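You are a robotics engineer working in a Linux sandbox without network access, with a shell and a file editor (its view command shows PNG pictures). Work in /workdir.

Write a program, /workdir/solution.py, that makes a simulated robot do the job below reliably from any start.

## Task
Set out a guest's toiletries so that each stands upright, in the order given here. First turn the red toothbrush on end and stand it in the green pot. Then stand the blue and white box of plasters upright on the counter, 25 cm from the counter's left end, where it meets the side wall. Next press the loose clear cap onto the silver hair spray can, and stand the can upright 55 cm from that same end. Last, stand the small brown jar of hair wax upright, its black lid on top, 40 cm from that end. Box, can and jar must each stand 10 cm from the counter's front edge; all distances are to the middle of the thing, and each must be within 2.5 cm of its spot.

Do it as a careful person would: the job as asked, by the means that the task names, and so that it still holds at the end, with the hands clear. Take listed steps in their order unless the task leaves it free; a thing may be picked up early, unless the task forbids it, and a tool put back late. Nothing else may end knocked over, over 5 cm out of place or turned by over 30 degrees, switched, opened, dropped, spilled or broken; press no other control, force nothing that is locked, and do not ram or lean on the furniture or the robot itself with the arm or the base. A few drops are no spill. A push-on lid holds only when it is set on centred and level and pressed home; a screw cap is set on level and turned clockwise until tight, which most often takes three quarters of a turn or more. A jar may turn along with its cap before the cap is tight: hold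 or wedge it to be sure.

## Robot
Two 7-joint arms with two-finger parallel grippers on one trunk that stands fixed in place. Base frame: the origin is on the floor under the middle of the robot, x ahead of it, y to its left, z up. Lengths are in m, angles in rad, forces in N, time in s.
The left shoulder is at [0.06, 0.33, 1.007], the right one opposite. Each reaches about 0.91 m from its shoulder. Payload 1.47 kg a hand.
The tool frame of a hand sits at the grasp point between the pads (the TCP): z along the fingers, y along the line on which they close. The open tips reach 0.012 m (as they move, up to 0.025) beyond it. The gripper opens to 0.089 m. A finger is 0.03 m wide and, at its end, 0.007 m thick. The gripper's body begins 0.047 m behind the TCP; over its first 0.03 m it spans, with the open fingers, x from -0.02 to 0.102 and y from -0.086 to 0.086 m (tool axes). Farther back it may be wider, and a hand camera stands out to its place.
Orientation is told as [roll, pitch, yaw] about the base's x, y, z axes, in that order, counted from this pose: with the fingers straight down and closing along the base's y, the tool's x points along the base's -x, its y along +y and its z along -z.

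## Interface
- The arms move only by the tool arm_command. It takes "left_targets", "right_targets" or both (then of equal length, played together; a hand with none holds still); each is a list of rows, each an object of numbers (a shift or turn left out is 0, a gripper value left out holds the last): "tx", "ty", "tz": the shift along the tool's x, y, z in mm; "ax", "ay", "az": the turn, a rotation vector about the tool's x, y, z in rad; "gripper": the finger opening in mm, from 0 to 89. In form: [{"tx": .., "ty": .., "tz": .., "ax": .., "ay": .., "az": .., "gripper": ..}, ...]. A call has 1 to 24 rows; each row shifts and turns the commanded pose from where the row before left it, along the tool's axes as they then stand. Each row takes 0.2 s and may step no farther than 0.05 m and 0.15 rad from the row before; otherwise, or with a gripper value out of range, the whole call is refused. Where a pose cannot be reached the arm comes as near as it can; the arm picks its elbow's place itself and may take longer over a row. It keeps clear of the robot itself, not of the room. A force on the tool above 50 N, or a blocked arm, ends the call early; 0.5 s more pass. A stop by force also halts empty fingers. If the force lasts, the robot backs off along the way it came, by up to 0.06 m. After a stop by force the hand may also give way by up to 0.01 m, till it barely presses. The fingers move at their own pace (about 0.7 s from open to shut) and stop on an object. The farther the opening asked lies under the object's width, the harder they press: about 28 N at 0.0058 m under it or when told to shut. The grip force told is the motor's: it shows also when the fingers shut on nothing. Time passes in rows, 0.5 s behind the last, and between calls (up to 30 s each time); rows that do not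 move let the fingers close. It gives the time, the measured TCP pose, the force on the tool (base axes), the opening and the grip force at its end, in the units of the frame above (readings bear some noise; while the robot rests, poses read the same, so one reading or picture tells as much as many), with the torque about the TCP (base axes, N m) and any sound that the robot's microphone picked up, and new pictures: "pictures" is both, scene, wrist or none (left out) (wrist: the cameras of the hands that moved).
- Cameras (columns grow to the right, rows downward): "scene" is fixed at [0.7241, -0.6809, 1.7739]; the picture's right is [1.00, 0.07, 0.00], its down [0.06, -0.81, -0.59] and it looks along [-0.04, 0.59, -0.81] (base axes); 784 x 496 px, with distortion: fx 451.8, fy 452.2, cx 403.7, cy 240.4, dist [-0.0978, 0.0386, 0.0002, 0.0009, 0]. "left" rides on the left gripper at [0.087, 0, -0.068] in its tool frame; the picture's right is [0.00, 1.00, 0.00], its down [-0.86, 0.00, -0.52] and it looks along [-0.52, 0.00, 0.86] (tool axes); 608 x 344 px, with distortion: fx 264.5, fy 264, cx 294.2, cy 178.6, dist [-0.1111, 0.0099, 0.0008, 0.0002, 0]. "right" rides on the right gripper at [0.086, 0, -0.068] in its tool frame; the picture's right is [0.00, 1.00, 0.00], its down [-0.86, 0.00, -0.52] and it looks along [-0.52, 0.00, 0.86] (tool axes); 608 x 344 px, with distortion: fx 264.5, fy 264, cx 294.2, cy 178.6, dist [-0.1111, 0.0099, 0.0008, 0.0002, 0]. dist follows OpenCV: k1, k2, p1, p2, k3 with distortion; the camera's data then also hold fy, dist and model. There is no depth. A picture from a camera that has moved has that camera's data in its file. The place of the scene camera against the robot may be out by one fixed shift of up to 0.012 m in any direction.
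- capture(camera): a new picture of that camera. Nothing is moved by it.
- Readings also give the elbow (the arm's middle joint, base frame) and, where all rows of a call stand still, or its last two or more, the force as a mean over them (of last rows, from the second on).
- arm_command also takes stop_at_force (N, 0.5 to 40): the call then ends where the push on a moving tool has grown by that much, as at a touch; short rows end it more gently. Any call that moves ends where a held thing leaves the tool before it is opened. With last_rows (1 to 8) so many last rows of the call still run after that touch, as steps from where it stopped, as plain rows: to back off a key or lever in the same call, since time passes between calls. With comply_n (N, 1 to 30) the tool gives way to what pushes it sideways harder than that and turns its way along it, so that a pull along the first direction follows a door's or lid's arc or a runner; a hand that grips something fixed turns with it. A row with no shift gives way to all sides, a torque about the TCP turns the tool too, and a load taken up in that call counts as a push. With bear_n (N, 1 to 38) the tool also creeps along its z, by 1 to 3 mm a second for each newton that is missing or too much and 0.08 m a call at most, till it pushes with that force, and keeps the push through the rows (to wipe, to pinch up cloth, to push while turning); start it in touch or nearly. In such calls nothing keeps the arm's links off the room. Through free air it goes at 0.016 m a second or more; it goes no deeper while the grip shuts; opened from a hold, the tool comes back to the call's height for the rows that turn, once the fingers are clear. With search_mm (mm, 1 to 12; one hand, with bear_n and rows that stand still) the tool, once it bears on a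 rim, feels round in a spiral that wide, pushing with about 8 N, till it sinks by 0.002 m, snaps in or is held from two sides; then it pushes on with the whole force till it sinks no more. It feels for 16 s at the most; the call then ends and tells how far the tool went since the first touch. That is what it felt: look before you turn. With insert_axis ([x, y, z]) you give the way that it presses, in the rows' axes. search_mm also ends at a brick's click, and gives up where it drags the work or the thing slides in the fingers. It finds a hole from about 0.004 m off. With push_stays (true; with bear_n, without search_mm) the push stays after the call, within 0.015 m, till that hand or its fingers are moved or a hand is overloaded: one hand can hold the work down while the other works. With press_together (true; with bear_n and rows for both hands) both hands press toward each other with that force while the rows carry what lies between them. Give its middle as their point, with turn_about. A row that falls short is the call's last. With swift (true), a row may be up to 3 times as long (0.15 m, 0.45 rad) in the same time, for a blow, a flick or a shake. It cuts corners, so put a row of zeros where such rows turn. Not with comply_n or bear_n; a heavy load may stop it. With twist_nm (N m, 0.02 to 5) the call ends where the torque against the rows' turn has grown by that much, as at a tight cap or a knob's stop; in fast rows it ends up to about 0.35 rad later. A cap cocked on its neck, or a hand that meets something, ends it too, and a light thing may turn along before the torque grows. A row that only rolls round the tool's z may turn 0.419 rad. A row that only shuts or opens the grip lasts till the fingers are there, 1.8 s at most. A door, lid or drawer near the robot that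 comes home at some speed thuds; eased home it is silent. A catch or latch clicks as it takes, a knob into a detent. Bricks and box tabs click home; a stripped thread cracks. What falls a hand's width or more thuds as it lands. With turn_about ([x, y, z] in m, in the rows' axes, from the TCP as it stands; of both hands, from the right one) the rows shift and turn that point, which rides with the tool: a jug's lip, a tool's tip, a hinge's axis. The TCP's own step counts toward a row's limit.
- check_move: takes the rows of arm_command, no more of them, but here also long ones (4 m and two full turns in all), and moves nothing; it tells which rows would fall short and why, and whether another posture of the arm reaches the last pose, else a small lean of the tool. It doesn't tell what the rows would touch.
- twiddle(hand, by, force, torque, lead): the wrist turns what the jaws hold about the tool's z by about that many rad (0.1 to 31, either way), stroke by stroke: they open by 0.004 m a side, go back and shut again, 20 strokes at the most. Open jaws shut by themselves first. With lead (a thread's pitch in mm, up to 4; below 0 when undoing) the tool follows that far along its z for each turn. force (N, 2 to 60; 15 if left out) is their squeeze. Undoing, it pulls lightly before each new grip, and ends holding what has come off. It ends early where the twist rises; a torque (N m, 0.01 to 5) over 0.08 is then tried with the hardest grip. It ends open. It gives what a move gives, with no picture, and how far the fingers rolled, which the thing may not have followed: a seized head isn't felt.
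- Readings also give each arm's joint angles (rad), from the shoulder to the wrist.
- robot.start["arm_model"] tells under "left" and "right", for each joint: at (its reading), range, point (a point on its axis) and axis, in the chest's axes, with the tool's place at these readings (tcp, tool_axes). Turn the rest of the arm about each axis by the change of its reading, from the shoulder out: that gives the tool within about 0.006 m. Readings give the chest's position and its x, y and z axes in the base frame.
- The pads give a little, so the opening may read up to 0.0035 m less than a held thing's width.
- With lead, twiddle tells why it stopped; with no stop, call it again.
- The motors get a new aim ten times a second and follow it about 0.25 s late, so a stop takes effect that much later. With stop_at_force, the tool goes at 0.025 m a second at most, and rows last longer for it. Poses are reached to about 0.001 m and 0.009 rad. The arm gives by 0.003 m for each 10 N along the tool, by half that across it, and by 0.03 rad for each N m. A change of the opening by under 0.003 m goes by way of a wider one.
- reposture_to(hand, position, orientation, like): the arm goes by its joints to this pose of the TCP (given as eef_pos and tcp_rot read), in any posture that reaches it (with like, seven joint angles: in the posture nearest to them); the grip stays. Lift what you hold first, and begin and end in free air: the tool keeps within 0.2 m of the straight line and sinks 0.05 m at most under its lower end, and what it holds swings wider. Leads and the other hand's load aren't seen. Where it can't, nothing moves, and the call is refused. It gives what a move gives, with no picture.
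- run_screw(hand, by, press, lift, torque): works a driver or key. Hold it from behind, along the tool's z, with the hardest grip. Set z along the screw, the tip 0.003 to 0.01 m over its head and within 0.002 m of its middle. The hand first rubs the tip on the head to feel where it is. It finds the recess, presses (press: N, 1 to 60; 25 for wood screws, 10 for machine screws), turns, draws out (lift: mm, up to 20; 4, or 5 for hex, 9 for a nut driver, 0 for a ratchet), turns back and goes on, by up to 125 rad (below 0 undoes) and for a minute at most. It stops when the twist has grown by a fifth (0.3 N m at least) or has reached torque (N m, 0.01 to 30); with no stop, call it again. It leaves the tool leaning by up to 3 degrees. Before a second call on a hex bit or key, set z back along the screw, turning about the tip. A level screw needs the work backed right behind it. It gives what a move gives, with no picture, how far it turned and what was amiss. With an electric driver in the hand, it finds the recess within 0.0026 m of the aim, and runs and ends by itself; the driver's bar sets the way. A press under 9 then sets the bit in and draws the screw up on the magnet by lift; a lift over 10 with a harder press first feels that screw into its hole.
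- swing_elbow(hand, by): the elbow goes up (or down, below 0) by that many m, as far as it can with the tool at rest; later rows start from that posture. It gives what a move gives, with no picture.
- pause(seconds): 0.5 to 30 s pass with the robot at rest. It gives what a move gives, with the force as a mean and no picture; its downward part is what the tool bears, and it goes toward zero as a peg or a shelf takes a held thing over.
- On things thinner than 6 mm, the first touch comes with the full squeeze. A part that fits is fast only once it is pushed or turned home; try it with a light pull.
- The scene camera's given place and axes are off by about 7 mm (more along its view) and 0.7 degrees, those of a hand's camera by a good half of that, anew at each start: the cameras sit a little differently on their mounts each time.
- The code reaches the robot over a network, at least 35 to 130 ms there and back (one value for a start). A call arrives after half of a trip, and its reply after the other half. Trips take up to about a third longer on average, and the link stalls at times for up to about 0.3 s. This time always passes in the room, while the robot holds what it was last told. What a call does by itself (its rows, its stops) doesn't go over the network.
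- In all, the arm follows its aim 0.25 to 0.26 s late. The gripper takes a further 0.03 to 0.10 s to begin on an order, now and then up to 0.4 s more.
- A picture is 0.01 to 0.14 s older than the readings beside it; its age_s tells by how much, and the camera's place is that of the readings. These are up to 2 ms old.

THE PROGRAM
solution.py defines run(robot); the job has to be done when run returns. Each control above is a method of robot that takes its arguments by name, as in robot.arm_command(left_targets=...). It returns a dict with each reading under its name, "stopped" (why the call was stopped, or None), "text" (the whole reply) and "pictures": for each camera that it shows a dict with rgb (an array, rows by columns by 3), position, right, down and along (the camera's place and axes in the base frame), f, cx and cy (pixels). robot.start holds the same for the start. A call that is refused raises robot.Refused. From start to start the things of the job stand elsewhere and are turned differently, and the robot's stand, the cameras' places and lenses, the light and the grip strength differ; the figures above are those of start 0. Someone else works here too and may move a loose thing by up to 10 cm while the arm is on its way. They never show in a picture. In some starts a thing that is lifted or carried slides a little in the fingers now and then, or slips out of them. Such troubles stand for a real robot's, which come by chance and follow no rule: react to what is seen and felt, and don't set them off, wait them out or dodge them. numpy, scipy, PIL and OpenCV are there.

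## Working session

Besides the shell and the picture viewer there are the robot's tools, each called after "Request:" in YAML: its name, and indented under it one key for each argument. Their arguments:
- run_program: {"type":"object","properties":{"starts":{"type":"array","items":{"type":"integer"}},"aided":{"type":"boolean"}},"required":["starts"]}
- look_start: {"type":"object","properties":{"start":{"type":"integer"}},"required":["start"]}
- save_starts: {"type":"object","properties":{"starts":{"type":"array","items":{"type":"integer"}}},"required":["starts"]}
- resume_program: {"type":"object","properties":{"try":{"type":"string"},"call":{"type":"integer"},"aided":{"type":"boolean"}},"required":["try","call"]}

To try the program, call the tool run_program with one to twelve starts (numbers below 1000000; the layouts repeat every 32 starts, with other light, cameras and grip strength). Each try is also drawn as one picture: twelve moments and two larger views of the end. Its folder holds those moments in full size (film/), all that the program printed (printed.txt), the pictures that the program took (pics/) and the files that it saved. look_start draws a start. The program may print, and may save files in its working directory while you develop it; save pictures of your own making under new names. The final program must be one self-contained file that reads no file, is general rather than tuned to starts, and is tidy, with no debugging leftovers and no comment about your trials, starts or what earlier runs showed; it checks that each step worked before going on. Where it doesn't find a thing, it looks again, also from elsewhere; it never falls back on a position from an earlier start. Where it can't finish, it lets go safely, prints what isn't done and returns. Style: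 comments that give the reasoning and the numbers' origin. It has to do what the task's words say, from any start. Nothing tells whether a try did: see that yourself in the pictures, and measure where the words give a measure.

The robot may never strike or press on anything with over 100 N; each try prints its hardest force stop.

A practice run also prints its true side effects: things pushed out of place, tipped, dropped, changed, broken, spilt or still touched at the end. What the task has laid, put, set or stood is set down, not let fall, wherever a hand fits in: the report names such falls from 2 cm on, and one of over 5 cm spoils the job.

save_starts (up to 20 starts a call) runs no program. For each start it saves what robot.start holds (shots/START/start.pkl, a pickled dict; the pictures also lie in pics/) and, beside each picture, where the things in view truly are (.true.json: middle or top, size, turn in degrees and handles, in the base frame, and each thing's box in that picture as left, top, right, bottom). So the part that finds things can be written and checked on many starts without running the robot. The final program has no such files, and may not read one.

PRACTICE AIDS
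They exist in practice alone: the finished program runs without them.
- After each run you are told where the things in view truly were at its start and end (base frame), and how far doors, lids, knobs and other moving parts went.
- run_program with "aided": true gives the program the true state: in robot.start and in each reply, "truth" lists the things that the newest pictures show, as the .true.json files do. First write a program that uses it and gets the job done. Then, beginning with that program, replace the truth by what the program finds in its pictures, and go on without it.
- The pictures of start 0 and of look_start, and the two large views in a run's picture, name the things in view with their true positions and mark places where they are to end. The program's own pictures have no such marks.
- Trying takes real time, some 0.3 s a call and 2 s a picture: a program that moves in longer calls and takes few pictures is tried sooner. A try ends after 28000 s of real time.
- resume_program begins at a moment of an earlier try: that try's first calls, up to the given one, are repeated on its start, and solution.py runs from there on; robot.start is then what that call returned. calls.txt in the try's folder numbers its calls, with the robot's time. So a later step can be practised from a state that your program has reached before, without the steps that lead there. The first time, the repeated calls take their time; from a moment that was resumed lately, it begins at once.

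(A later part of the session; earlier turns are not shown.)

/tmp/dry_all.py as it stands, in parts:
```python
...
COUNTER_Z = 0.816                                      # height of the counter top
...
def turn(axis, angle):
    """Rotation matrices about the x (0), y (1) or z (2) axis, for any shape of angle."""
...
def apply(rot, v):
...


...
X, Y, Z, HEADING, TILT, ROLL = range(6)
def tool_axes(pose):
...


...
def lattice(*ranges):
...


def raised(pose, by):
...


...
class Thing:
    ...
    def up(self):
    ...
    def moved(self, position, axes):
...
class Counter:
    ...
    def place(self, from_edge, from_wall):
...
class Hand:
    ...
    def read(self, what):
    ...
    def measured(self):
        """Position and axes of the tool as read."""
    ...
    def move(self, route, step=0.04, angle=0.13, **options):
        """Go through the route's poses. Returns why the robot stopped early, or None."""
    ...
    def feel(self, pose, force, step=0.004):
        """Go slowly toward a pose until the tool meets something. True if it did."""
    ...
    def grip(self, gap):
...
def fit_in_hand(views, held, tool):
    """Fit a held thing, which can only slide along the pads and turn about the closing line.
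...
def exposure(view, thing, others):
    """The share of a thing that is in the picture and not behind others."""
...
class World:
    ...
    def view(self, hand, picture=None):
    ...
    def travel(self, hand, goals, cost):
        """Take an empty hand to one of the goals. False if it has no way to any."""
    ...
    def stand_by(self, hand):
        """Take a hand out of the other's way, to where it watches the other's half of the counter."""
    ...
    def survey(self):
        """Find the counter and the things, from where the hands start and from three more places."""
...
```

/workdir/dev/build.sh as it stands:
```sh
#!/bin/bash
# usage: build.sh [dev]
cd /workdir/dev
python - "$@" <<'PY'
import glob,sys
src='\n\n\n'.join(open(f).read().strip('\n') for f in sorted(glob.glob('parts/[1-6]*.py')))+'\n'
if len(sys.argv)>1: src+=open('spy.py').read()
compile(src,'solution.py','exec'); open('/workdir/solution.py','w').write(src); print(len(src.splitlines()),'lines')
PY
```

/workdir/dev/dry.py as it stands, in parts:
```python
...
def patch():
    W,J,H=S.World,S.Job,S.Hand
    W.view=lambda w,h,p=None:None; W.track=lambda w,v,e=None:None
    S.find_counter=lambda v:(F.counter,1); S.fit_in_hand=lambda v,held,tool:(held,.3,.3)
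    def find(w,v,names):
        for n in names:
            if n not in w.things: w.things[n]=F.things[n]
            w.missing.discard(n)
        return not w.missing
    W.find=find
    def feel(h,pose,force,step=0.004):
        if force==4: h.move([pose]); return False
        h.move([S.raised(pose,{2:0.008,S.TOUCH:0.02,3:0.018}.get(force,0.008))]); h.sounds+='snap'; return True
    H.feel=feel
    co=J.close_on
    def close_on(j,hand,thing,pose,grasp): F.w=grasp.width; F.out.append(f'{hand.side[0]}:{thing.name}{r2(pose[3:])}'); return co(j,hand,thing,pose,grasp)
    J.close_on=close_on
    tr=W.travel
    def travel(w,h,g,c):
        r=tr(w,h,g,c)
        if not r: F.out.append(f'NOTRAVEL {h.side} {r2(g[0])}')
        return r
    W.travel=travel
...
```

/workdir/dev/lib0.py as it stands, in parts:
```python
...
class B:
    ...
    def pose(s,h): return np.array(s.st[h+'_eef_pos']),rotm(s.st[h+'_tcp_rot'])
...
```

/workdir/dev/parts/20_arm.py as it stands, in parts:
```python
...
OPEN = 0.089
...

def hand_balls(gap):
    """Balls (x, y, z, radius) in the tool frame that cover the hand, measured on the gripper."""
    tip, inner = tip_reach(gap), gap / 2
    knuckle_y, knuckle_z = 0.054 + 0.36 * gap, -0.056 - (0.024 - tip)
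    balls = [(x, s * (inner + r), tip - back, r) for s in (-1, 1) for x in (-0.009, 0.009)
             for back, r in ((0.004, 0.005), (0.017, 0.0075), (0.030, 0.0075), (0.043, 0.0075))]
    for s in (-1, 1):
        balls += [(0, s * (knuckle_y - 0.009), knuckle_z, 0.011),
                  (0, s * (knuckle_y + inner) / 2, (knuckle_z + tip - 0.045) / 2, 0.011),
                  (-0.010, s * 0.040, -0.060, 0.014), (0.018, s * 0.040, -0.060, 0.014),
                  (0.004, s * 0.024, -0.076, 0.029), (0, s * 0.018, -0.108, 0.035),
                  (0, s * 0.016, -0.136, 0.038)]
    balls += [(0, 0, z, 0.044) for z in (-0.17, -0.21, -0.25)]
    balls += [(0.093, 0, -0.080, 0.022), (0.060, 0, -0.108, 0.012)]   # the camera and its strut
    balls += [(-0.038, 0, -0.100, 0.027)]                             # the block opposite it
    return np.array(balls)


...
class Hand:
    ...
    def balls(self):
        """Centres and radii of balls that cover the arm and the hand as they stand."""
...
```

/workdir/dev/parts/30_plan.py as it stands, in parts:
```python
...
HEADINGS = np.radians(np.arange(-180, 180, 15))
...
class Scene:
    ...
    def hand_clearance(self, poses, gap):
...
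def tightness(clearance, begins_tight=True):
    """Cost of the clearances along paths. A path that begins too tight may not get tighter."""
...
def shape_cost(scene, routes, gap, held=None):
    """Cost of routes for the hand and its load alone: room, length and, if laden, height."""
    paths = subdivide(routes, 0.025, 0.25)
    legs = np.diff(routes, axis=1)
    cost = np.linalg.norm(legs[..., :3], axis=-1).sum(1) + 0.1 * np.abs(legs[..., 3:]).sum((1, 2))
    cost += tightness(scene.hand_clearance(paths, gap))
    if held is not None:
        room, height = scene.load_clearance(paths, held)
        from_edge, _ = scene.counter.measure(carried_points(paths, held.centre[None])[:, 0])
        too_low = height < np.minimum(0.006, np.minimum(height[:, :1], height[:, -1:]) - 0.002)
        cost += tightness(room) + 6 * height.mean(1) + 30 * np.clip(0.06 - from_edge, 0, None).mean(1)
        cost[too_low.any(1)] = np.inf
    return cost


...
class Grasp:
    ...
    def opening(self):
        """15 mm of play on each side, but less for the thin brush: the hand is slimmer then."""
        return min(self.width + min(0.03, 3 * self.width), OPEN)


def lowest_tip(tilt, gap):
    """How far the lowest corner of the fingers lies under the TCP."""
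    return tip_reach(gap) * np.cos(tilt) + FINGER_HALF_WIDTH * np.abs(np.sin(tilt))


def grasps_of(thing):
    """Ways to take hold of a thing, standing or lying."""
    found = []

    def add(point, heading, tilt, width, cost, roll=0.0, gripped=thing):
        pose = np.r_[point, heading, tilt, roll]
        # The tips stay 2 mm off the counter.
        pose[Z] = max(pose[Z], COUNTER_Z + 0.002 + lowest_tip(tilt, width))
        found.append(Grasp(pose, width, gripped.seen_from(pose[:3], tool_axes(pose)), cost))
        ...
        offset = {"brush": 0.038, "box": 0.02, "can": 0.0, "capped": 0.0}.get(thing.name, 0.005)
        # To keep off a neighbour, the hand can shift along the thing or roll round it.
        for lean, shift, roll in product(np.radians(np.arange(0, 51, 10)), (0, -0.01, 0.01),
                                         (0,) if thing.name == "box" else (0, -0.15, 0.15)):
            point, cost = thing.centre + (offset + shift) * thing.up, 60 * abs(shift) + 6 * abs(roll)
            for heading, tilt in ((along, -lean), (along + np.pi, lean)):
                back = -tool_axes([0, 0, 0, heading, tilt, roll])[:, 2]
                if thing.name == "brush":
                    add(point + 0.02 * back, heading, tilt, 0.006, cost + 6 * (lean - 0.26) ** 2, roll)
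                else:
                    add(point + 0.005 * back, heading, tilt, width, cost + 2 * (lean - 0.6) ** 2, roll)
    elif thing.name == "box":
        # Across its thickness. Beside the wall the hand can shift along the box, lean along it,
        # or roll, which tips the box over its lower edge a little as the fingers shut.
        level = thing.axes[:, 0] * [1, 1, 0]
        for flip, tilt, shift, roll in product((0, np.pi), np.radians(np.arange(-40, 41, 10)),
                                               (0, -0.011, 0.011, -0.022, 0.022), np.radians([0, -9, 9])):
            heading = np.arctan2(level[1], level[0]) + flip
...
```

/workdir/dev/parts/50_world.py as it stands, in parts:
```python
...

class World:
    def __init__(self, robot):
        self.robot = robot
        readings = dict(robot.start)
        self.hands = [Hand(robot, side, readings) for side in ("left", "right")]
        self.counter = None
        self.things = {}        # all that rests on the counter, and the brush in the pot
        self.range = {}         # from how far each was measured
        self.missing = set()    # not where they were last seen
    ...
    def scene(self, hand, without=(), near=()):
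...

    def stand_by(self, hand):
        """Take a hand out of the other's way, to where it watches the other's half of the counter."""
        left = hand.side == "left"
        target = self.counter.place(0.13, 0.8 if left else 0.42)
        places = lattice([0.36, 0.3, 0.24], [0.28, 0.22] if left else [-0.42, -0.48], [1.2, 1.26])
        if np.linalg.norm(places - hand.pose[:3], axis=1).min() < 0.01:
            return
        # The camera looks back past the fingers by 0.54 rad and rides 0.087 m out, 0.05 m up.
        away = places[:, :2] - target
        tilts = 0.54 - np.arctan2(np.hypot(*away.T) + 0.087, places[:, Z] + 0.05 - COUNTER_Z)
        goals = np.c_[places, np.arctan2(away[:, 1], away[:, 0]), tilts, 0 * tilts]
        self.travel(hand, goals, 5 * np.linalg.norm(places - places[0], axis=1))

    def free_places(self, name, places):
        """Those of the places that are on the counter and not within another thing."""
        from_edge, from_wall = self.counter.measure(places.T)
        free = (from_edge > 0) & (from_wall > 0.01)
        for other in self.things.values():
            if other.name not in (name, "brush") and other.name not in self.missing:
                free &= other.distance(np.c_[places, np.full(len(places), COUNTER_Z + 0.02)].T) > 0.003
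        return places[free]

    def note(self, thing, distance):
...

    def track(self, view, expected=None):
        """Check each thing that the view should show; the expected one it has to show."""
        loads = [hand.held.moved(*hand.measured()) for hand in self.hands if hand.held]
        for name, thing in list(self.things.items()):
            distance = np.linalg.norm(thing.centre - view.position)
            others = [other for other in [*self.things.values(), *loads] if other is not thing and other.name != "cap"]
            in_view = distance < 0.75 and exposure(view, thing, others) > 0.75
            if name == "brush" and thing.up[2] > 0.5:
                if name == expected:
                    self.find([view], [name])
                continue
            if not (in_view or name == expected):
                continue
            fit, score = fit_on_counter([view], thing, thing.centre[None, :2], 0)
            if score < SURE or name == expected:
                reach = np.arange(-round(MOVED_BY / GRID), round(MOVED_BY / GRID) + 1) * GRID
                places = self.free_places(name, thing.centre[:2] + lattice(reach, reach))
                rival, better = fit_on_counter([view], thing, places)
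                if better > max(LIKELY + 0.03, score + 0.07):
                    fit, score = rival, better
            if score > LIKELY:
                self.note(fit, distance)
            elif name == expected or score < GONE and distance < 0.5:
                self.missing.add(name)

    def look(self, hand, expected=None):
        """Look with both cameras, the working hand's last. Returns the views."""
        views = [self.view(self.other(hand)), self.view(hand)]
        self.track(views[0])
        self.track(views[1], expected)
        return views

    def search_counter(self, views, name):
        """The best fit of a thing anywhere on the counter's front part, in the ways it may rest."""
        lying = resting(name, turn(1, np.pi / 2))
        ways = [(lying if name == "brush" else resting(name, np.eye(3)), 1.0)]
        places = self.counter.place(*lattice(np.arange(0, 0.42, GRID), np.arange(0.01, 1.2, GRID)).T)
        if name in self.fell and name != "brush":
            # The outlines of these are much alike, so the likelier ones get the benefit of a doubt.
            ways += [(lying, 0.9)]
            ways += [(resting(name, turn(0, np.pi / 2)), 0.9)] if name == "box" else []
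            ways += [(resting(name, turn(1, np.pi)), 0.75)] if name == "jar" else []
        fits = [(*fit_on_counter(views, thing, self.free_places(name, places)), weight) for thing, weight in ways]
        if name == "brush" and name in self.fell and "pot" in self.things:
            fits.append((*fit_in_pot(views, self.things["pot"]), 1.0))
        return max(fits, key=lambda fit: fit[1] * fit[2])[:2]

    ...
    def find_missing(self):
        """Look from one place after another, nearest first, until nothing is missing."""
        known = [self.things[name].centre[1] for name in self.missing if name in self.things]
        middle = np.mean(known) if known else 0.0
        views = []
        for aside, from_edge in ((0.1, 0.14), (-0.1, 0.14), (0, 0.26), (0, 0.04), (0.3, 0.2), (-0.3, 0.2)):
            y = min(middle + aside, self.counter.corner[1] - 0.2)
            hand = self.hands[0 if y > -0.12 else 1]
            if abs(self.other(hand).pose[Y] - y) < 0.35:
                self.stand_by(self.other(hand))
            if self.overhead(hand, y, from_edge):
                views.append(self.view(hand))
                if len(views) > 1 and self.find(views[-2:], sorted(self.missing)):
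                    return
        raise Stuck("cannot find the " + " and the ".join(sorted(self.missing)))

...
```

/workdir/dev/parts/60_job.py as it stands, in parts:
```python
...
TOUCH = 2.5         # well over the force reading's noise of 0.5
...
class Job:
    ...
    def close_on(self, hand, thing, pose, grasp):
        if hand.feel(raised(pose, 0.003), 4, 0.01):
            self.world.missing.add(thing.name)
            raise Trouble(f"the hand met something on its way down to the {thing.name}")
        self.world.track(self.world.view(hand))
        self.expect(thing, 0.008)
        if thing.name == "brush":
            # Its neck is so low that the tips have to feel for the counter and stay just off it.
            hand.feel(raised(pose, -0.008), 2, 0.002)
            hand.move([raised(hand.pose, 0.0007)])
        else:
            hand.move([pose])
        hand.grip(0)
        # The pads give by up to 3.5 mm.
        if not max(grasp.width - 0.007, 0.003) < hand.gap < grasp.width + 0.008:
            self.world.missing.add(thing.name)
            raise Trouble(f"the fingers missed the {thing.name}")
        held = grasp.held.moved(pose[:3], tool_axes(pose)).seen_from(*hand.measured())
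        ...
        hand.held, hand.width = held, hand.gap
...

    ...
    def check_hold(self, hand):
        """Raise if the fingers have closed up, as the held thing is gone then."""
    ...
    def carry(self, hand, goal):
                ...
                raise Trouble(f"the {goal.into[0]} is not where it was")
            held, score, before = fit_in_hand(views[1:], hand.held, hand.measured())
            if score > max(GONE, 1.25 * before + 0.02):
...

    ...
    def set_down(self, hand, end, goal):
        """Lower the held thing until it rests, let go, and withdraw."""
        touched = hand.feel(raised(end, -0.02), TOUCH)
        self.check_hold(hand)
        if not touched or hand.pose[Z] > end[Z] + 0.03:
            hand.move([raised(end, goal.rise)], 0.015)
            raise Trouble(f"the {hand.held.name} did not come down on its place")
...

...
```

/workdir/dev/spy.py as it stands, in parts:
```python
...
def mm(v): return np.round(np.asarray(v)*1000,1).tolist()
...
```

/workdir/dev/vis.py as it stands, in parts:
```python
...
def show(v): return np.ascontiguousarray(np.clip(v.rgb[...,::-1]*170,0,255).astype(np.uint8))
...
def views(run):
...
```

View /workdir/runs/009_start41/film.png

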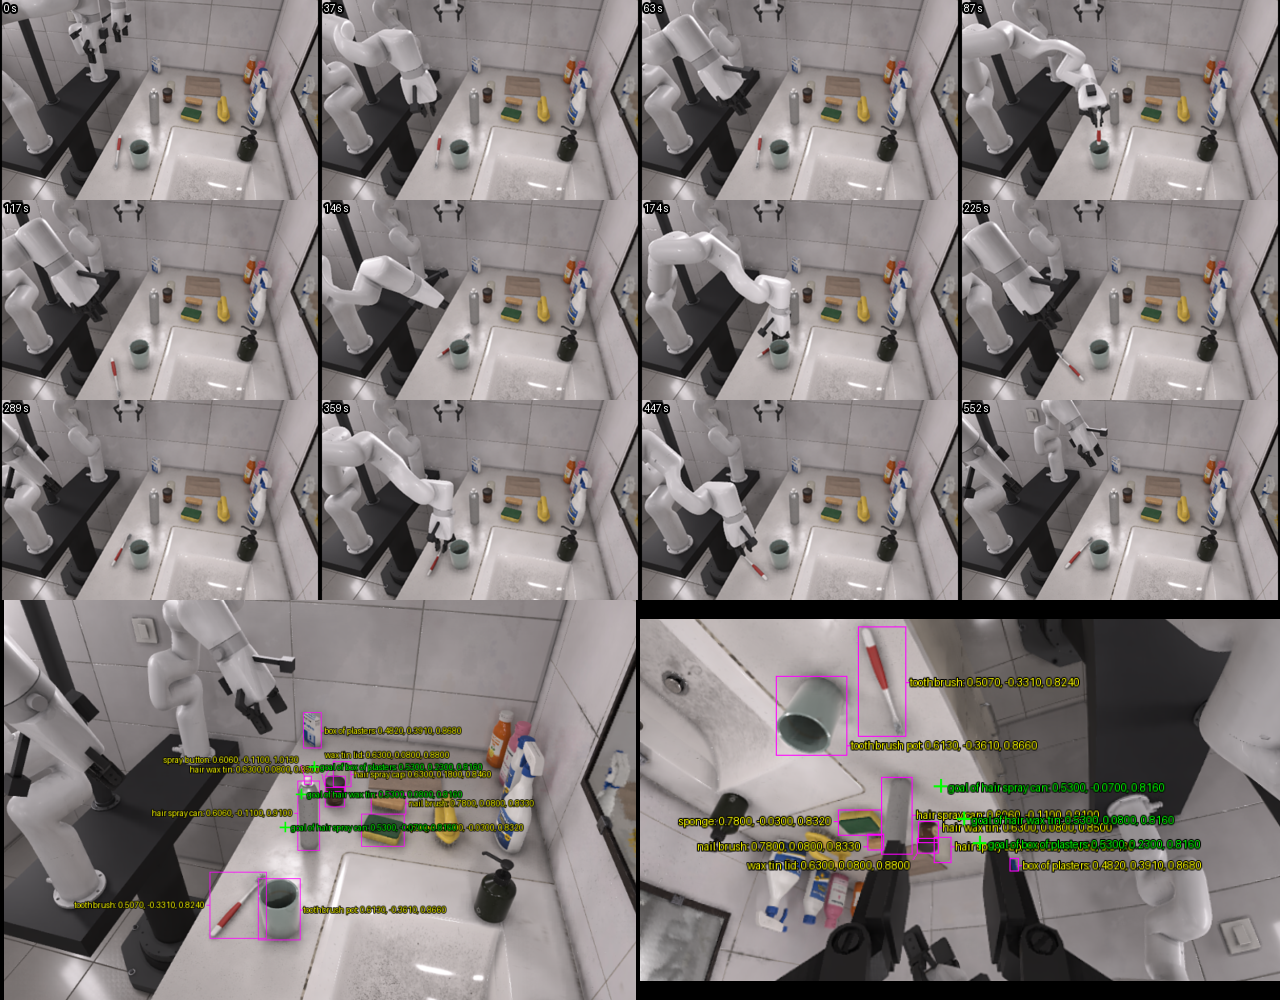

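```bash
cd /workdir/dev && cat > hook.py <<'EOF'
def probe(self):
    w=self.world; w.survey(); h=w.hands[1]; w.stand_by(w.hands[0])
    def truth():
        t=SPY.T['toothbrush']; yaw=np.radians(t['yaw']); return np.array(t['centre']),yaw,t
    c,yaw,t=truth(); u=np.array([np.cos(yaw),np.sin(yaw),0]); print(t)
    h.grip(0.03)
    w.travel(h,np.array([[c[0],c[1],0.9,yaw,0,0],[c[0],c[1],0.9,yaw+np.pi,0,0]]),np.zeros(2))
    z=None
    for off in (-0.06,-0.04,-0.02,-0.01,0,0.01,0.02,0.028,0.036,0.044,0.052,0.06,0.07,0.08):
        w.view(h); c,yaw,t=truth(); u=np.array([np.cos(yaw),np.sin(yaw),0])
        p=h.pose.copy(); p[:2]=(c+off*u)[:2]; p[Z]=0.86; h.move([p]); p[Z]=0.83
        h.feel(p,2,0.002); z=h.measured()[0][2]; h.move([raised(h.pose,0.0007)]); h.grip(0); w.view(h); g=h.gap
        h.move([raised(h.pose,0.015)],0.01); w.view(h); c2,y2,t=truth(); P,R=h.measured()
        print(off,'z',round(z,4),'gap',g,h.gap,'F',h.read('finger_force'),'rel',mm(R.T@(c2-P)),t.get('tilt'),t.get('foot_top_z'))
        h.move([raised(h.pose,-0.0145)],0.005); h.grip(0.03); h.move([raised(h.pose,0.02)])
Job.run=probe
EOF
```

```text
(no output)
```

Request:
run_program:
  starts: [33]
  aided: true

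```text
start 33: the program ran to its end; ended at 217 s after 166 calls; force stops 0; side effects: none; picture: runs/010_start33/film.png
truly, at the start (base frame, m): toothbrush middle [0.47, -0.477, 0.824], turned 96.0 degrees; toothbrush pot top [0.525, -0.303, 0.822], turned 18.0 degrees; box of plasters middle [0.409, 0.427, 0.868], turned -40.0 degrees; short counter top [0.765, 0.17, 0.816], turned -90.0 degrees; hair spray can middle [0.552, -0.012, 0.91], turned -64.0 degrees; hair wax tin middle [0.58, 0.08, 0.85], turned -90.0 degrees; spray button middle [0.552, -0.012, 1.013], slid to -0.0 (shut 0.0, open 0.003); toothbrush pot middle [0.525, -0.303, 0.866], turned 18.0 degrees; wax tin lid middle [0.58, 0.08, 0.88], turned -90.0 degrees; hair spray cap middle [0.58, 0.18, 0.846], turned -90.0 degrees
truly, at the end (base frame, m): toothbrush middle [0.48, -0.472, 0.824], turned 97.0 degrees; toothbrush pot top [0.525, -0.303, 0.822], turned 18.0 degrees; box of plasters middle [0.409, 0.427, 0.868], turned -40.0 degrees; short counter top [0.765, 0.17, 0.816], turned -90.0 degrees; hair spray can middle [0.552, -0.012, 0.91], turned -64.0 degrees; hair wax tin middle [0.58, 0.08, 0.85], turned -90.0 degrees; toothbrush pot middle [0.525, -0.303, 0.866], turned 18.0 degrees; spray button middle [0.552, -0.012, 1.013], slid to -0.0 (shut 0.0, open 0.003); hair spray cap middle [0.58, 0.18, 0.846], turned -90.0 degrees; wax tin lid middle [0.58, 0.08, 0.88], turned -90.0 degrees; sponge middle [0.73, -0.03, 0.832]
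truly, parts that move: spray button slides from 0 (shut) to 3 (open) mm: -0 at the start, -0 to -0 on the way, -0 at the end
{'name': 'toothbrush', 'centre': [0.47, -0.477, 0.824], 'size': [0.19, 0.015, 0.017], 'yaw': 96.0, 'tilt': 0, 'foot_top_z': [0.816, 0.833], 'handles': [[0.474, -0.515, 0.82]]}
-0.06 z 0.841 gap 0.0152 0.0152 F 28.2 rel [-60.0, 0.1, 16.9] 2 [0.83, 0.847]
-0.04 z 0.8409 gap 0.0148 0.0148 F 27.9 rel [-40.6, -0.2, 16.8] 8 [0.829, 0.848]
-0.02 z 0.841 gap 0.0153 0.0153 F 27.9 rel [-20.1, -0.3, 17.4] 1 [0.83, 0.848]
-0.01 z 0.8408 gap 0.0142 0.0142 F 27.7 rel [-9.9, 0.2, 17.4] 7 [0.829, 0.848]
0 z 0.8411 gap 0.0133 0.0133 F 28.5 rel [-0.5, 0.3, 17.0] 2 [0.83, 0.847]
0.01 z 0.841 gap 0.0126 0.0126 F 27.7 rel [10.6, 0.8, 17.8] 2 [0.831, 0.849]
0.02 z 0.8409 gap 0.0113 0.0113 F 27.9 rel [18.8, -0.3, 17.2] 0 [0.831, 0.848]
0.028 z 0.841 gap 0.0104 0.0104 F 28.3 rel [26.9, 0.6, 18.1] 4 [0.83, 0.848]
0.036 z 0.841 gap 0.01 0.01 F 28.1 rel [35.1, 0.3, 17.2] 0 [0.831, 0.848]
0.044 z 0.841 gap 0.0103 0.0103 F 27.5 rel [44.3, 0.9, 17.8] 1 [0.831, 0.848]
0.052 z 0.8408 gap 0.0123 0.0123 F 27.5 rel [52.6, -0.3, 17.0] 2 [0.83, 0.847]
0.06 z 0.841 gap 0.0129 0.0129 F 27.9 rel [59.8, 0.8, 16.8] 0 [0.83, 0.848]
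0.07 z 0.841 gap 0.013 0.013 F 27.6 rel [70.2, -0.4, 17.3] 8 [0.83, 0.848]
0.08 z 0.841 gap 0.0128 0.0 F 21.6 rel [78.6, -0.1, 33.5] 0 [0.816, 0.833]
Done: the toothbrush stands in the pot, and box, capped can and jar stand on their spots.
```

```bash
cd /workdir/dev && rm hook.py && export OMP_NUM_THREADS=1 OPENBLAS_NUM_THREADS=1 && python - <<'EOF'
def sub(f,a,b,n=1):
    s=open(f).read(); assert s.count(a)>=1,(f,a); open(f,'w').write(s.replace(a,b,n))
def cut(f,a,b,new):
    s=open(f).read(); i=s.index(a); j=s.index(b,i); open(f,'w').write(s[:i]+new+s[j:])
f='parts/30_plan.py'
sub(f,'''                    add(point + 0.02 * back, heading, tilt, 0.006, cost + 6 * (lean - 0.26) ** 2, roll)
''','''                    # Only the tips get hold of it, and the more firmly the flatter they meet the counter.
                    add(point + 0.017 * back, heading, tilt, 0.009, cost + 6 * lean + 20 * abs(roll), roll)
''')
sub(f,'''min(self.width + min(0.03, 3 * self.width), OPEN)''','''min(self.width + min(0.03, 1.7 * self.width), OPEN)''')
sub(f,'''    cost += tightness(scene.hand_clearance(paths, gap))
    if held is not None:''','''    cost += tightness(scene.hand_clearance(paths, gap))
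    tips = paths[:, 1:, Z] - lowest_tip(paths[:, 1:, TILT], gap)
    cost[tips.min(1) < COUNTER_Z - 0.001] = np.inf
    if held is not None:''')
s=open(f).read(); i=s.index('def lowest_tip'); j=s.index('def grasps_of'); blk=s[i:j]; open(f,'w').write(s[:i]+s[j:])
sub('parts/20_arm.py','def hand_balls',blk+'def hand_balls')
f='parts/50_world.py'
cut(f,'    def stand_by(','    def free_places','''    def stand_by(self, hand):
        """Take a hand out of the other's way, to where it watches the other's half of the counter."""
        left = hand.side == "left"
        eyes = lattice([0.32, 0.26, 0.2], [0.38, 0.32] if left else [-0.52, -0.58], [1.23, 1.29])
        goals = aimed(eyes, np.r_[self.counter.place(0.13, 0.8 if left else 0.42), COUNTER_Z])
        if np.linalg.norm(goals[:, :3] - hand.pose[:3], axis=1).min() > 0.01:
            self.travel(hand, goals, 5 * np.linalg.norm(eyes - eyes[0], axis=1))

    def watch(self, hand, name):
        """Bring a free hand's camera to where it sees a thing past the other arm and the other things."""
        target = self.things[name].centre
        bearing, height, distance = lattice(HEADINGS, (0.5, 0.7, 0.9, 1.1), (0.35, 0.45, 0.55)).T
        rays = distance[:, None] * (turn(2, bearing) @ turn(1, -height))[:, :, 0]
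        points = target + rays[:, None] * np.linspace(0.2, 1, 15)[:, None]
        centres, radii = self.other(hand).balls()
        room = (np.linalg.norm(points[..., None, :] - centres, axis=-1) - radii).min((1, 2))
        for thing in self.things.values():
            if thing.name != name:
                room = np.minimum(room, thing.distance(points.T).min(0))
        self.travel(hand, aimed(target + rays, target), 8 * distance + 200 * np.clip(0.05 - room, 0, None))

''')
sub(f,'''class World:''','''def aimed(eyes, target):
    """Poses that put a hand's camera at each of the eyes and aim it at the target. The camera
    rides at [0.087, 0, -0.068] in the tool frame and looks back past the fingers by 0.54 rad."""
    x, y, z = (eyes - target).T
    poses = np.c_[eyes, np.arctan2(y, x), 0.54 - np.arctan2(np.hypot(x, y), z), 0 * z]
    poses[:, :3] -= apply(tool_axes(poses), [0.087, 0, -0.068])
    return poses


class World:''')
cut(f,'    def track(','            fit, score = fit_on_counter','''    def shows(self, view, name):
        """The share of a thing that the view should show. The clear cap hides nothing."""
        thing = self.things[name]
        loads = [hand.held.moved(*hand.measured()) for hand in self.hands if hand.held]
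        others = [other for other in [*self.things.values(), *loads] if other.name not in (name, "cap")]
        return exposure(view, thing, others) * (np.linalg.norm(thing.centre - view.position) < 0.7)

    def track(self, view, expected=None):
        """Check each thing that the view should show; the expected one it has to show."""
        for name, thing in list(self.things.items()):
            if name == "brush" and thing.up[2] > 0.5 or name != expected and self.shows(view, name) < 0.75:
                continue
            distance = np.linalg.norm(thing.centre - view.position)
''')
cut(f,'    def look(','    def search_counter','''    def look(self, hand, expected=None):
        """Look with both cameras and return the views, the working hand's first. If that one
        cannot see the expected thing, the other hand goes where it can."""
        other = self.other(hand)
        own, second = self.view(hand), self.view(other)
        if expected and self.shows(own, expected) < 0.4:
            if self.shows(second, expected) < 0.8:
                self.watch(other, expected)
                second = self.view(other)
            self.track(own)
            self.track(second, expected)
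        else:
            self.track(second)
            self.track(own, expected)
        return own, second

''')
sub(f,'''        known = [self.things[name].centre[1] for name in self.missing if name in self.things]
''','''        if not self.missing:
            return
        known = [self.things[name].centre[1] for name in self.missing if name in self.things]
''')
f='parts/60_job.py'
sub(f,'fit_in_hand(views[1:]','fit_in_hand(views[:1]')
sub(f,'''        touched = hand.feel(raised(end, -0.02), TOUCH)
        self.check_hold(hand)
        if not touched or hand.pose[Z] > end[Z] + 0.03:
''','''        known = {name: self.things[name].centre for name in goal.into}
        touched = hand.feel(raised(end, -0.02), TOUCH)
        self.check_hold(hand)
        for name, centre in known.items():
            self.world.look(hand, name)
            touched &= name not in self.world.missing and np.linalg.norm(self.things[name].centre - centre) < 0.015
        if not touched or hand.pose[Z] > end[Z] + 0.03:
''')
sub(f,'''            hand.feel(raised(pose, -0.008), 2, 0.002)
''','''            hand.grip(0.016)
            hand.feel(raised(pose, -0.008), 2, 0.002)
''')
sub('dry.py','W.view=lambda w,h,p=None:None;','W.view=lambda w,h,p=None:None; W.look=lambda w,h,e=None:(e=="pot" and h.pose[2]>1.03 and w.watch(w.other(h),e) or None,None);')
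EOF
python dry.py 9 1 6 | cut -c1-260; ./build.sh dev
```

```text
9 ok rows 482 47s r:brush[1.85, 0.0, 0.0] l:box[5.59, -0.17, 0.0] l:cap[7.85, 0.42, 0.0] l:jar[5.76, 0.0, 0.0] 
1 ok rows 440 16s r:brush[-1.47, 0.0, 0.0] l:box[5.59, -0.35, 0.16] l:cap[7.07, 0.0, 0.0] l:jar[7.07, 0.0, 0.0] 
6 ok rows 433 11s r:brush[1.1, 0.0, 0.0] l:box[8.73, 0.0, 0.0] l:cap[8.12, 0.21, 0.0] l:jar[7.85, 0.0, 0.0] 
1732 lines
```

Request:
run_program:
  starts: [41,42]
  aided: true

```text
start 41: the program ran to its end; ended at 159 s after 66 calls; force stops 0; side effects: none; picture: runs/011_start41/film.png
truly, at the start (base frame, m): toothbrush middle [0.498, -0.327, 0.824], turned -74.0 degrees; toothbrush pot top [0.613, -0.361, 0.822], turned -141.0 degrees; box of plasters middle [0.482, 0.391, 0.868], turned -40.0 degrees; short counter top [0.815, 0.17, 0.816], turned -90.0 degrees; hair spray can middle [0.606, -0.11, 0.91], turned -179.0 degrees; hair wax tin middle [0.63, 0.08, 0.85], turned -90.0 degrees; spray button middle [0.606, -0.11, 1.013], slid to -0.0 (shut 0.0, open 0.003); wax tin lid middle [0.63, 0.08, 0.88], turned -90.0 degrees; hair spray cap middle [0.63, 0.18, 0.846], turned -90.0 degrees
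truly, at the end (base frame, m): toothbrush middle [0.623, -0.377, 0.905], turned -51.0 degrees; toothbrush pot top [0.613, -0.362, 0.822], turned -141.0 degrees; box of plasters middle [0.482, 0.391, 0.868], turned -40.0 degrees; short counter top [0.815, 0.17, 0.816], turned -90.0 degrees; hair spray can middle [0.606, -0.11, 0.91], turned -179.0 degrees; hair wax tin middle [0.63, 0.08, 0.85], turned -90.0 degrees; toothbrush pot middle [0.613, -0.362, 0.866], turned -141.0 degrees; spray button middle [0.606, -0.11, 1.013], slid to -0.0 (shut 0.0, open 0.003)
truly, parts that move: spray button slides from 0 (shut) to 3 (open) mm: -0 at the start, -0 to -0 on the way, -0 at the end; left cupboard door turns from 0 (shut) to 95 (open) degrees: 0 at the start, 0 to 0 on the way, 0 at the end; soap pump slides from 0 (shut) to 15 (open) mm: -0 at the start, -0 to -0 on the way, -0 at the end; drain stopper slides from 0 (shut) to 11 (open) mm: -0 at the start, -0 to -0 on the way, -0 at the end; top towel drawer slides from 0 (shut) to 400 (open) mm: 0 at the start, 0 to 0 on the way, 0 at the end; shower gel bottle flip lid turns from 0 (shut) to 150 (open) degrees: -0 at the start, -0 to -0 on the way, -0 at the end
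Starting anew, as the brush did not come down on its place.
Starting anew, as the brush is not where it was.
Stopped: neither hand can take the brush and bring it to its place. Not done: stand the toothbrush in the pot; stand the box on its spot; press the cap onto the can; stand the can on its spot; stand the jar on its spot.
['missing pot,brush', 'missing brush']

start 42: the program ran to its end; ended at 83 s after 34 calls; force stops 0; side effects: none; picture: runs/011_start42/film.png
truly, at the start (base frame, m): toothbrush middle [0.421, -0.072, 0.824], turned 91.0 degrees; toothbrush pot top [0.556, -0.305, 0.822], turned -171.0 degrees; box of plasters middle [0.454, 0.41, 0.868], turned -40.0 degrees; short counter top [0.765, 0.27, 0.816], turned -90.0 degrees; hair spray can middle [0.621, -0.022, 0.91], turned 98.0 degrees; hair wax tin middle [0.58, 0.18, 0.85], turned -90.0 degrees; spray button middle [0.621, -0.022, 1.013], slid to -0.0 (shut 0.0, open 0.003); wax tin lid middle [0.58, 0.18, 0.88], turned -90.0 degrees; toothbrush pot middle [0.556, -0.305, 0.866], turned -171.0 degrees; hair spray cap middle [0.58, 0.28, 0.846], turned -90.0 degrees
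truly, at the end (base frame, m): toothbrush middle [0.567, -0.282, 0.914], turned 74.0 degrees; toothbrush pot top [0.556, -0.305, 0.822], turned -171.0 degrees; box of plasters middle [0.454, 0.41, 0.868], turned -40.0 degrees; short counter top [0.765, 0.27, 0.816], turned -90.0 degrees; hair spray can middle [0.621, -0.022, 0.91], turned 98.0 degrees; hair wax tin middle [0.58, 0.18, 0.85], turned -90.0 degrees; spray button middle [0.621, -0.022, 1.013], slid to -0.0 (shut 0.0, open 0.003); toothbrush pot middle [0.556, -0.305, 0.866], turned -171.0 degrees; wax tin lid middle [0.58, 0.18, 0.88], turned -90.0 degrees; sponge middle [0.73, 0.07, 0.832]; nail brush middle [0.73, 0.18, 0.833], turned -5.0 degrees; hair spray cap middle [0.58, 0.28, 0.846], turned -90.0 degrees
truly, parts that move: spray button slides from 0 (shut) to 3 (open) mm: -0 at the start, -0 to -0 on the way, -0 at the end; top towel drawer slides from 0 (shut) to 400 (open) mm: 0 at the start, 0 to 0 on the way, 0 at the end; left cupboard door turns from 0 (shut) to 95 (open) degrees: 0 at the start, 0 to 0 on the way, 0 at the end
Starting anew, as no way to carry the brush.
Starting anew, as no way to carry the brush.
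Starting anew, as no way to carry the brush.
Starting anew, as no way to carry the brush.
Starting anew, as no way to carry the brush.
Starting anew, as no way to carry the brush.
Starting anew, as no way to carry the brush.
Starting anew, as no way to carry the brush.
Starting anew, as no way to carry the brush.
Starting anew, as no way to carry the brush.
Stopped: too many attempts to stand the toothbrush in the pot. Not done: stand the toothbrush in the pot; stand the box on its spot; press the cap onto the can; stand the can on its spot; stand the jar on its spot.
```

```bash
cd /workdir && sed -n '16,200p' runs/011_start41/log.txt | grep -v 'fit n=1 v=1.* \(jar\|can\|cap\|box\) ' | cut -c1-200; echo; sed -n '16,200p' runs/011_start42/log.txt | grep -v 'fit n=1 v=1.* \(jar\|can\|cap\|box\) ' | grep -v 'no way'| cut -c1-200
```

```text
[  9   29.8] plan_pick right brush [0.51, -0.35, 0.84, 1.87, 0.0, 0.0] 2.5s
[ 11   38.0]     view right 5 [0.51, -0.35, 1.08, 1.87, 0.0, 0.0]
[ 12   38.0]     view left 6 [0.36, 0.28, 1.21, 8.18, -0.52, 0.0]
[ 13   38.0]       fit n=1 v=1 d=0.32 s=0.32 pot [611.9, -361.2, 866.0] up [0.0, 0.0, 1.0] x [1.0, 0.0, 0.0] err [-1.1, -0.2, 0.0] tilt 0 yaw -141.0
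[ 14   40.8]     view right 7 [0.51, -0.35, 0.89, 1.87, 0.0, 0.0]
[ 15   40.8]     view left 8 [0.36, 0.28, 1.21, 8.18, -0.52, 0.0]
[ 16   40.8]       fit n=1 v=1 d=0.19 s=0.19 pot [615.8, -361.5, 866.0] up [0.0, 0.0, 1.0] x [1.0, 0.0, 0.0] err [2.8, -0.5, 0.0] tilt 0 yaw -141.0
[ 16   40.8]       fit n=729 v=1 d=0.19 s=0.19 pot [615.8, -361.5, 866.0] up [0.0, 0.0, 1.0] x [1.0, 0.0, 0.0] err [2.8, -0.5, 0.0] tilt 0 yaw -141.0
[ 16   40.8]       fit n=1 v=1 d=0.15 s=0.54 brush [497.5, -327.0, 823.0] up [0.27, -0.96, 0.0] x [0.0, -0.0, -1.0] err [-0.5, -0.0, -1.0] tilt 0 yaw -74.0
[ 16   40.8]       fit n=529 v=1 d=0.15 s=0.55 brush [497.4, -327.1, 823.0] up [0.27, -0.96, 0.0] x [0.0, -0.0, -1.0] err [-0.6, -0.1, -1.0] tilt 0 yaw -74.0
[ 18   46.1]    feel 4 False short of aim [-0.2, -0.6, 0.5] F [0.7, -0.6, 0.2] gap 0.0236
[ 18   46.1]     view right 9 [0.51, -0.35, 0.85, 1.84, 0.0, 0.0]
[ 21   48.9]    feel 2 True short of aim [0.4, -0.6, 6.9] F [-0.8, 0.3, 0.3] gap 0.0157
[ 23   50.8]   holding brush 0.0106 err [0.3, -0.1, -1.0] tilt 0 yaw -74.0
[ 25   57.9]     view right 10 [0.62, -0.37, 1.06, 2.09, -1.4, 0.0]
[ 26   57.9]     view left 11 [0.36, 0.28, 1.21, 8.18, -0.52, 0.0]
[ 28   62.0]     view left 12 [0.52, -0.0, 1.12, 8.12, -0.53, 0.0]
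[ 29   62.0]       fit n=1 v=1 d=0.54 s=0.40 pot [612.5, -355.8, 866.0] up [0.0, 0.0, 1.0] x [1.0, 0.0, 0.0] err [-0.5, 5.2, 0.0] tilt 0 yaw -141.0
[ 29   62.0]       fit n=729 v=1 d=0.54 s=0.40 pot [612.3, -355.8, 866.0] up [0.0, 0.0, 1.0] x [1.0, 0.0, 0.0] err [-0.7, 5.2, 0.0] tilt 0 yaw -141.0
[ 29   62.0]     inhand s=0.39 before=0.23 shift [16.1, 0.0, -13.6] turn -0.364 | old err [1.1, -1.0, -0.5] tilt 82 yaw -62.0 | new err [-6.9, 12.9, -14.0] tilt 82 yaw -62.0
[ 31   68.8]     view right 13 [0.63, -0.4, 1.07, 2.09, -1.04, 0.0]
[ 32   68.8]     view left 14 [0.52, -0.0, 1.12, 8.12, -0.53, 0.0]
[ 33   68.8]       fit n=1 v=1 d=0.54 s=0.44 pot [612.5, -355.8, 866.0] up [0.0, 0.0, 1.0] x [1.0, 0.0, 0.0] err [-0.5, 5.2, 0.0] tilt 0 yaw -141.0
[ 33   68.8]       fit n=729 v=1 d=0.54 s=0.44 pot [612.5, -355.8, 866.0] up [0.0, 0.0, 1.0] x [1.0, 0.0, 0.0] err [-0.5, 5.2, 0.0] tilt 0 yaw -141.0
[ 33   68.8]     inhand s=0.30 before=0.29 shift [-2.8, 0.0, 4.2] turn -0.036 | old err [-9.3, 16.4, -6.9] tilt 61 yaw -60.0 | new err [-6.8, 12.0, -6.6] tilt 61 yaw -60.0
[ 33   68.8]   carried to [0.63, -0.4, 0.96, 2.09, -1.04, 0.0] 0.0106 4.5s
[ 35   77.8]    feel 2.5 True short of aim [-1.4, 1.5, 6.9] F [0.1, 0.7, 0.6] gap 0.0106
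[ 35   77.8]     view right 15 [0.63, -0.39, 0.95, 2.09, -1.04, 0.0]
[ 36   77.8]     view left 16 [0.52, -0.0, 1.12, 8.12, -0.53, 0.0]
[ 37   77.8]       fit n=1 v=1 d=0.55 s=0.21 pot [617.4, -368.7, 866.0] up [0.0, 0.0, 1.0] x [1.0, 0.0, 0.0] err [0.4, 0.3, -5.0] tilt 10 yaw -141.0
[ 37   77.8]       fit n=729 v=1 d=0.55 s=0.21 pot [617.4, -368.6, 866.0] up [0.0, 0.0, 1.0] x [1.0, 0.0, 0.0] err [0.4, 0.4, -5.0] tilt 10 yaw -141.0
[ 37   77.8]       fit n=1 v=1 d=0.07 s=0.01 pot [618.5, -356.5, 866.0] up [0.0, 0.0, 1.0] x [1.0, 0.0, 0.0] err [1.5, 12.5, -5.0] tilt 10 yaw -141.0
[ 37   77.8]       fit n=729 v=1 d=0.04 s=0.12 pot [570.8, -316.5, 866.0] up [0.0, 0.0, 1.0] x [1.0, 0.0, 0.0] err [-46.2, 52.5, -5.0] tilt 10 yaw -141.0
[ 38   81.7]   !! toothbrush pot moved [0.617, -0.369, 0.871] -> [0.613, -0.362, 0.866] tilt None yaw -141.0->-141.0 hands [0.45 0.21]
[ 38   81.7] !! TROUBLE the brush did not come down on its place
[ 38   81.7] !! TROUBLE no way to carry the brush
[ 40   92.1]    feel 2.5 True short of aim [-0.6, -0.5, 128.0] F [-0.4, -0.3, -0.7] gap 0.0106
[ 41   93.3]   let go brush [625.2, -380.5, 902.5] up [0.08, -0.15, 0.99] x [0.49, -0.85, -0.17] err [1.2, -4.5, -2.5] tilt 68 yaw -49.0
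[ 42   95.1] !! find missing {'pot', 'brush'}
[ 45  104.8]     view right 17 [0.53, -0.27, 1.16, -0.0, 0.5, 0.0]
[ 47  107.3]     view right 18 [0.53, -0.47, 1.16, 0.0, 0.5, 0.0]
[ 48  107.3]       fit n=6037 v=2 d=0.91 s=0.20 brush [699.3, 316.6, 823.0] up [0.04, -1.0, 0.0] x [0.0, -0.0, -1.0] err [76.3, 693.6, -82.0] tilt 70 yaw -51.0
[ 48  107.3]       inpot s=0.12 brush [626.8, -371.9, 903.9] up [0.28, -0.42, 0.86] x [-0.0, 0.9, 0.44] err [3.8, 5.1, -1.1] tilt 70 yaw -51.0
[ 48  107.3]       fit n=6037 v=2 d=0.41 s=0.17 pot [614.4, -358.5, 866.0] up [0.0, 0.0, 1.0] x [1.0, 0.0, 0.0] err [1.4, 3.5, 0.0] tilt 0 yaw -141.0
[ 49  111.1]     view right 19 [0.65, -0.37, 1.16, 0.0, 0.5, 0.0]
[ 50  111.1]       fit n=6037 v=2 d=0.40 s=0.18 pot [615.2, -358.6, 866.0] up [0.0, 0.0, 1.0] x [1.0, 0.0, 0.0] err [2.2, 3.4, 0.0] tilt 0 yaw -141.0
[ 51  114.0]     view right 20 [0.43, -0.37, 1.16, 0.0, 0.5, 0.0]
[ 52  114.0]       fit n=6037 v=2 d=0.42 s=0.15 pot [615.6, -360.3, 866.0] up [0.0, 0.0, 1.0] x [1.0, 0.0, 0.0] err [2.6, 1.7, 0.0] tilt 0 yaw -141.0
[ 54  123.7]     view left 21 [0.59, -0.07, 1.16, 6.28, 0.5, 0.0]
[ 55  123.7]       fit n=6037 v=2 d=0.49 s=0.24 pot [616.6, -362.8, 866.0] up [0.0, 0.0, 1.0] x [1.0, 0.0, 0.0] err [3.6, -0.8, 0.0] tilt 0 yaw -141.0
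[ 55  123.7] plan_pick left brush [0.7, 0.27, 0.85, 7.89, 0.35, -0.15] 11.8s
[ 57  140.9]     view left 22 [0.7, 0.27, 1.08, 7.89, 0.35, -0.15]
[ 58  140.9]     view right 23 [0.36, -0.42, 1.21, -1.96, -0.45, 0.0]
[ 59  140.9]       fit n=1 v=1 d=0.50 s=0.33 pot [616.1, -362.5, 866.0] up [0.0, 0.0, 1.0] x [1.0, 0.0, 0.0] err [3.1, -0.5, 0.0] tilt 0 yaw -141.0
[ 59  140.9]       fit n=1 v=1 d=0.35 s=0.02 brush [696.6, 324.7, 823.0] up [0.07, -1.0, 0.0] x [0.0, -0.0, -1.0] err [73.6, 701.7, -82.0] tilt 70 yaw -51.0
[ 59  140.9]       fit n=721 v=1 d=0.36 s=0.21 brush [702.0, 221.5, 823.0] up [-0.03, 1.0, 0.0] x [-0.0, 0.0, -1.0] err [79.0, 598.5, -82.0] tilt 70 yaw -51.0
[ 59  140.9] !! TROUBLE the brush is not where it was
[ 59  140.9] !! find missing {'brush'}
[ 60  145.8]     view left 24 [0.53, 0.28, 1.16, 6.28, 0.5, 0.0]
[ 62  147.8]     view left 25 [0.53, 0.22, 1.16, 6.28, 0.5, 0.0]
[ 63  147.8]       fit n=5967 v=2 d=0.78 s=0.19 brush [439.7, -414.2, 823.0] up [0.03, 1.0, 0.0] x [0.0, 0.0, -1.0] err [-183.3, -37.2, -82.0] tilt 70 yaw -51.0
[ 63  147.8]       inpot s=0.00 brush [614.9, -366.0, 912.5] up [-0.11, 0.29, 0.95] x [0.0, 0.96, -0.29] err [-8.1, 11.0, 7.5] tilt 70 yaw -51.0
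[ 64  152.1]     view left 26 [0.65, 0.28, 1.16, 6.28, 0.5, 0.0]
[ 65  152.1]       fit n=5967 v=2 d=0.82 s=0.19 brush [697.8, -409.5, 823.0] up [-0.02, 1.0, 0.0] x [-0.0, 0.0, -1.0] err [74.8, -32.5, -82.0] tilt 70 yaw -51.0
[ 65  152.1]       inpot s=0.00 brush [614.9, -366.0, 912.5] up [-0.11, 0.29, 0.95] x [0.0, 0.96, -0.29] err [-8.1, 11.0, 7.5] tilt 70 yaw -51.0
[ 66  159.0] plan_pick right brush None 0.1s
[ 66  159.0] plan_pick left brush None 0.2s
[ 66  159.0] END pot [616.6, -362.8, 866.0] up [0.0, 0.0, 1.0] x [1.0, 0.0, 0.0] err [3.6, -0.8, 0.0] tilt 0 yaw -141.0
[ 66  159.0] END jar [631.7, 80.6, 852.0] up [0.0, 0.0, 1.0] x [1.0, 0.0, 0.0] err [1.7, 0.6, 2.0] tilt 0 yaw -90.0
[ 66  159.0] END box [478.3, 392.9, 868.5] up [0.0, 0.0, 1.0] x [0.77, -0.64, 0.0] err [-3.7, 1.9, 0.5] tilt 0 yaw -40.0
[ 66  159.0] END can [605.0, -106.9, 918.5] up [0.0, 0.0, 1.0] x [1.0, 0.0, 0.0] err [-1.0, 3.1, 8.5] tilt 0 yaw -179.0
[ 66  159.0] END cap [630.1, 182.3, 846.0] up [0.0, 0.0, 1.0] x [1.0, 0.0, 0.0] err [0.1, 2.3, 0.0] tilt 0 yaw -90.0
[ 66  159.0] END brush [697.8, -409.5, 823.0] up [-0.02, 1.0, 0.0] x [-0.0, 0.0, -1.0] err [74.8, -32.5, -82.0] tilt 70 yaw -51.0

[  9   29.6] plan_pick right brush [0.42, -0.03, 0.84, -1.54, 0.0, 0.0] 2.9s
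[ 11   37.5]     view right 5 [0.42, -0.03, 1.08, -1.54, 0.0, 0.0]
[ 12   37.5]     view left 6 [0.35, 0.28, 1.21, 8.16, -0.45, 0.0]
[ 13   37.5]       fit n=1 v=1 d=0.62 s=0.35 brush [421.8, -76.9, 823.0] up [-0.03, 1.0, 0.0] x [-0.0, 0.0, -1.0] err [0.8, -4.9, -1.0] tilt 0 yaw 91.0
[ 14   40.3]     view right 7 [0.42, -0.03, 0.89, -1.54, 0.0, 0.0]
[ 15   40.3]     view left 8 [0.35, 0.28, 1.21, 8.16, -0.45, 0.0]
[ 16   40.3]       fit n=1 v=1 d=0.16 s=0.43 brush [421.3, -71.1, 823.0] up [-0.02, 1.0, 0.0] x [-0.0, 0.0, -1.0] err [0.3, 0.9, -1.0] tilt 0 yaw 91.0
[ 16   40.3]       fit n=486 v=1 d=0.16 s=0.43 brush [421.5, -71.4, 823.0] up [-0.02, 1.0, 0.0] x [-0.0, 0.0, -1.0] err [0.5, 0.6, -1.0] tilt 0 yaw 91.0
[ 18   44.6]    feel 4 False short of aim [-0.5, -1.0, 0.4] F [-0.2, 0.2, 0.6] gap 0.0248
[ 18   44.6]     view right 9 [0.42, -0.03, 0.85, -1.55, 0.0, 0.0]
[ 21   47.1]    feel 2 True short of aim [-0.5, -0.6, 6.9] F [-0.1, 1.0, 1.7] gap 0.0157
[ 23   48.8]   holding brush 0.0097 err [-0.1, 0.9, -1.0] tilt 1 yaw 91.0
[ 26   58.3]     view right 10 [0.56, -0.3, 1.07, -1.83, -1.4, 0.0]
[ 27   58.3]     view left 11 [0.35, 0.28, 1.21, 8.16, -0.45, 0.0]
[ 29   63.0]     view left 12 [0.51, -0.11, 1.02, 8.12, -0.53, 0.0]
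[ 30   63.0]       fit n=1 v=1 d=0.35 s=0.41 pot [557.8, -308.1, 866.0] up [0.0, 0.0, 1.0] x [1.0, 0.0, 0.0] err [1.8, -3.1, 0.0] tilt 0 yaw -171.0
[ 30   63.0]       fit n=729 v=1 d=0.35 s=0.41 pot [557.8, -308.1, 866.0] up [0.0, 0.0, 1.0] x [1.0, 0.0, 0.0] err [1.8, -3.1, 0.0] tilt 0 yaw -171.0
[ 30   63.0]     inhand s=0.30 before=0.12 shift [20.7, 0.0, -14.5] turn 0.418 | old err [0.3, 1.9, 1.2] tilt 78 yaw 75.0 | new err [-4.4, -15.4, -16.6] tilt 78 yaw 75.0
[ 32   79.5]    feel 2.5 True short of aim [-0.3, 1.3, 139.9] F [-0.2, 0.0, 0.8] gap 0.0093
[ 33   80.6]   let go brush [560.9, -301.2, 898.2] up [0.14, 0.54, 0.83] x [0.21, 0.8, -0.56] err [-6.1, -19.2, -15.8] tilt 74 yaw 74.0
[ 34   82.5] END pot [557.8, -308.1, 866.0] up [0.0, 0.0, 1.0] x [1.0, 0.0, 0.0] err [1.8, -3.1, 0.0] tilt 0 yaw -171.0
[ 34   82.5] END jar [579.8, 183.6, 852.0] up [0.0, 0.0, 1.0] x [1.0, 0.0, 0.0] err [-0.2, 3.6, 2.0] tilt 0 yaw -90.0
[ 34   82.5] END box [452.5, 409.7, 868.5] up [0.0, 0.0, 1.0] x [0.77, -0.64, 0.0] err [-1.5, -0.3, 0.5] tilt 0 yaw -40.0
[ 34   82.5] END can [619.8, -21.0, 918.5] up [0.0, 0.0, 1.0] x [1.0, 0.0, 0.0] err [-1.2, 1.0, 8.5] tilt 0 yaw 98.0
[ 34   82.5] END cap [578.7, 281.0, 846.0] up [0.0, 0.0, 1.0] x [1.0, 0.0, 0.0] err [-1.3, 1.0, 0.0] tilt 0 yaw -90.0
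[ 34   82.5] END brush [560.9, -301.2, 898.2] up [0.14, 0.54, 0.83] x [0.21, 0.8, -0.56] err [-6.1, -19.2, -15.8] tilt 74 yaw 74.0
```

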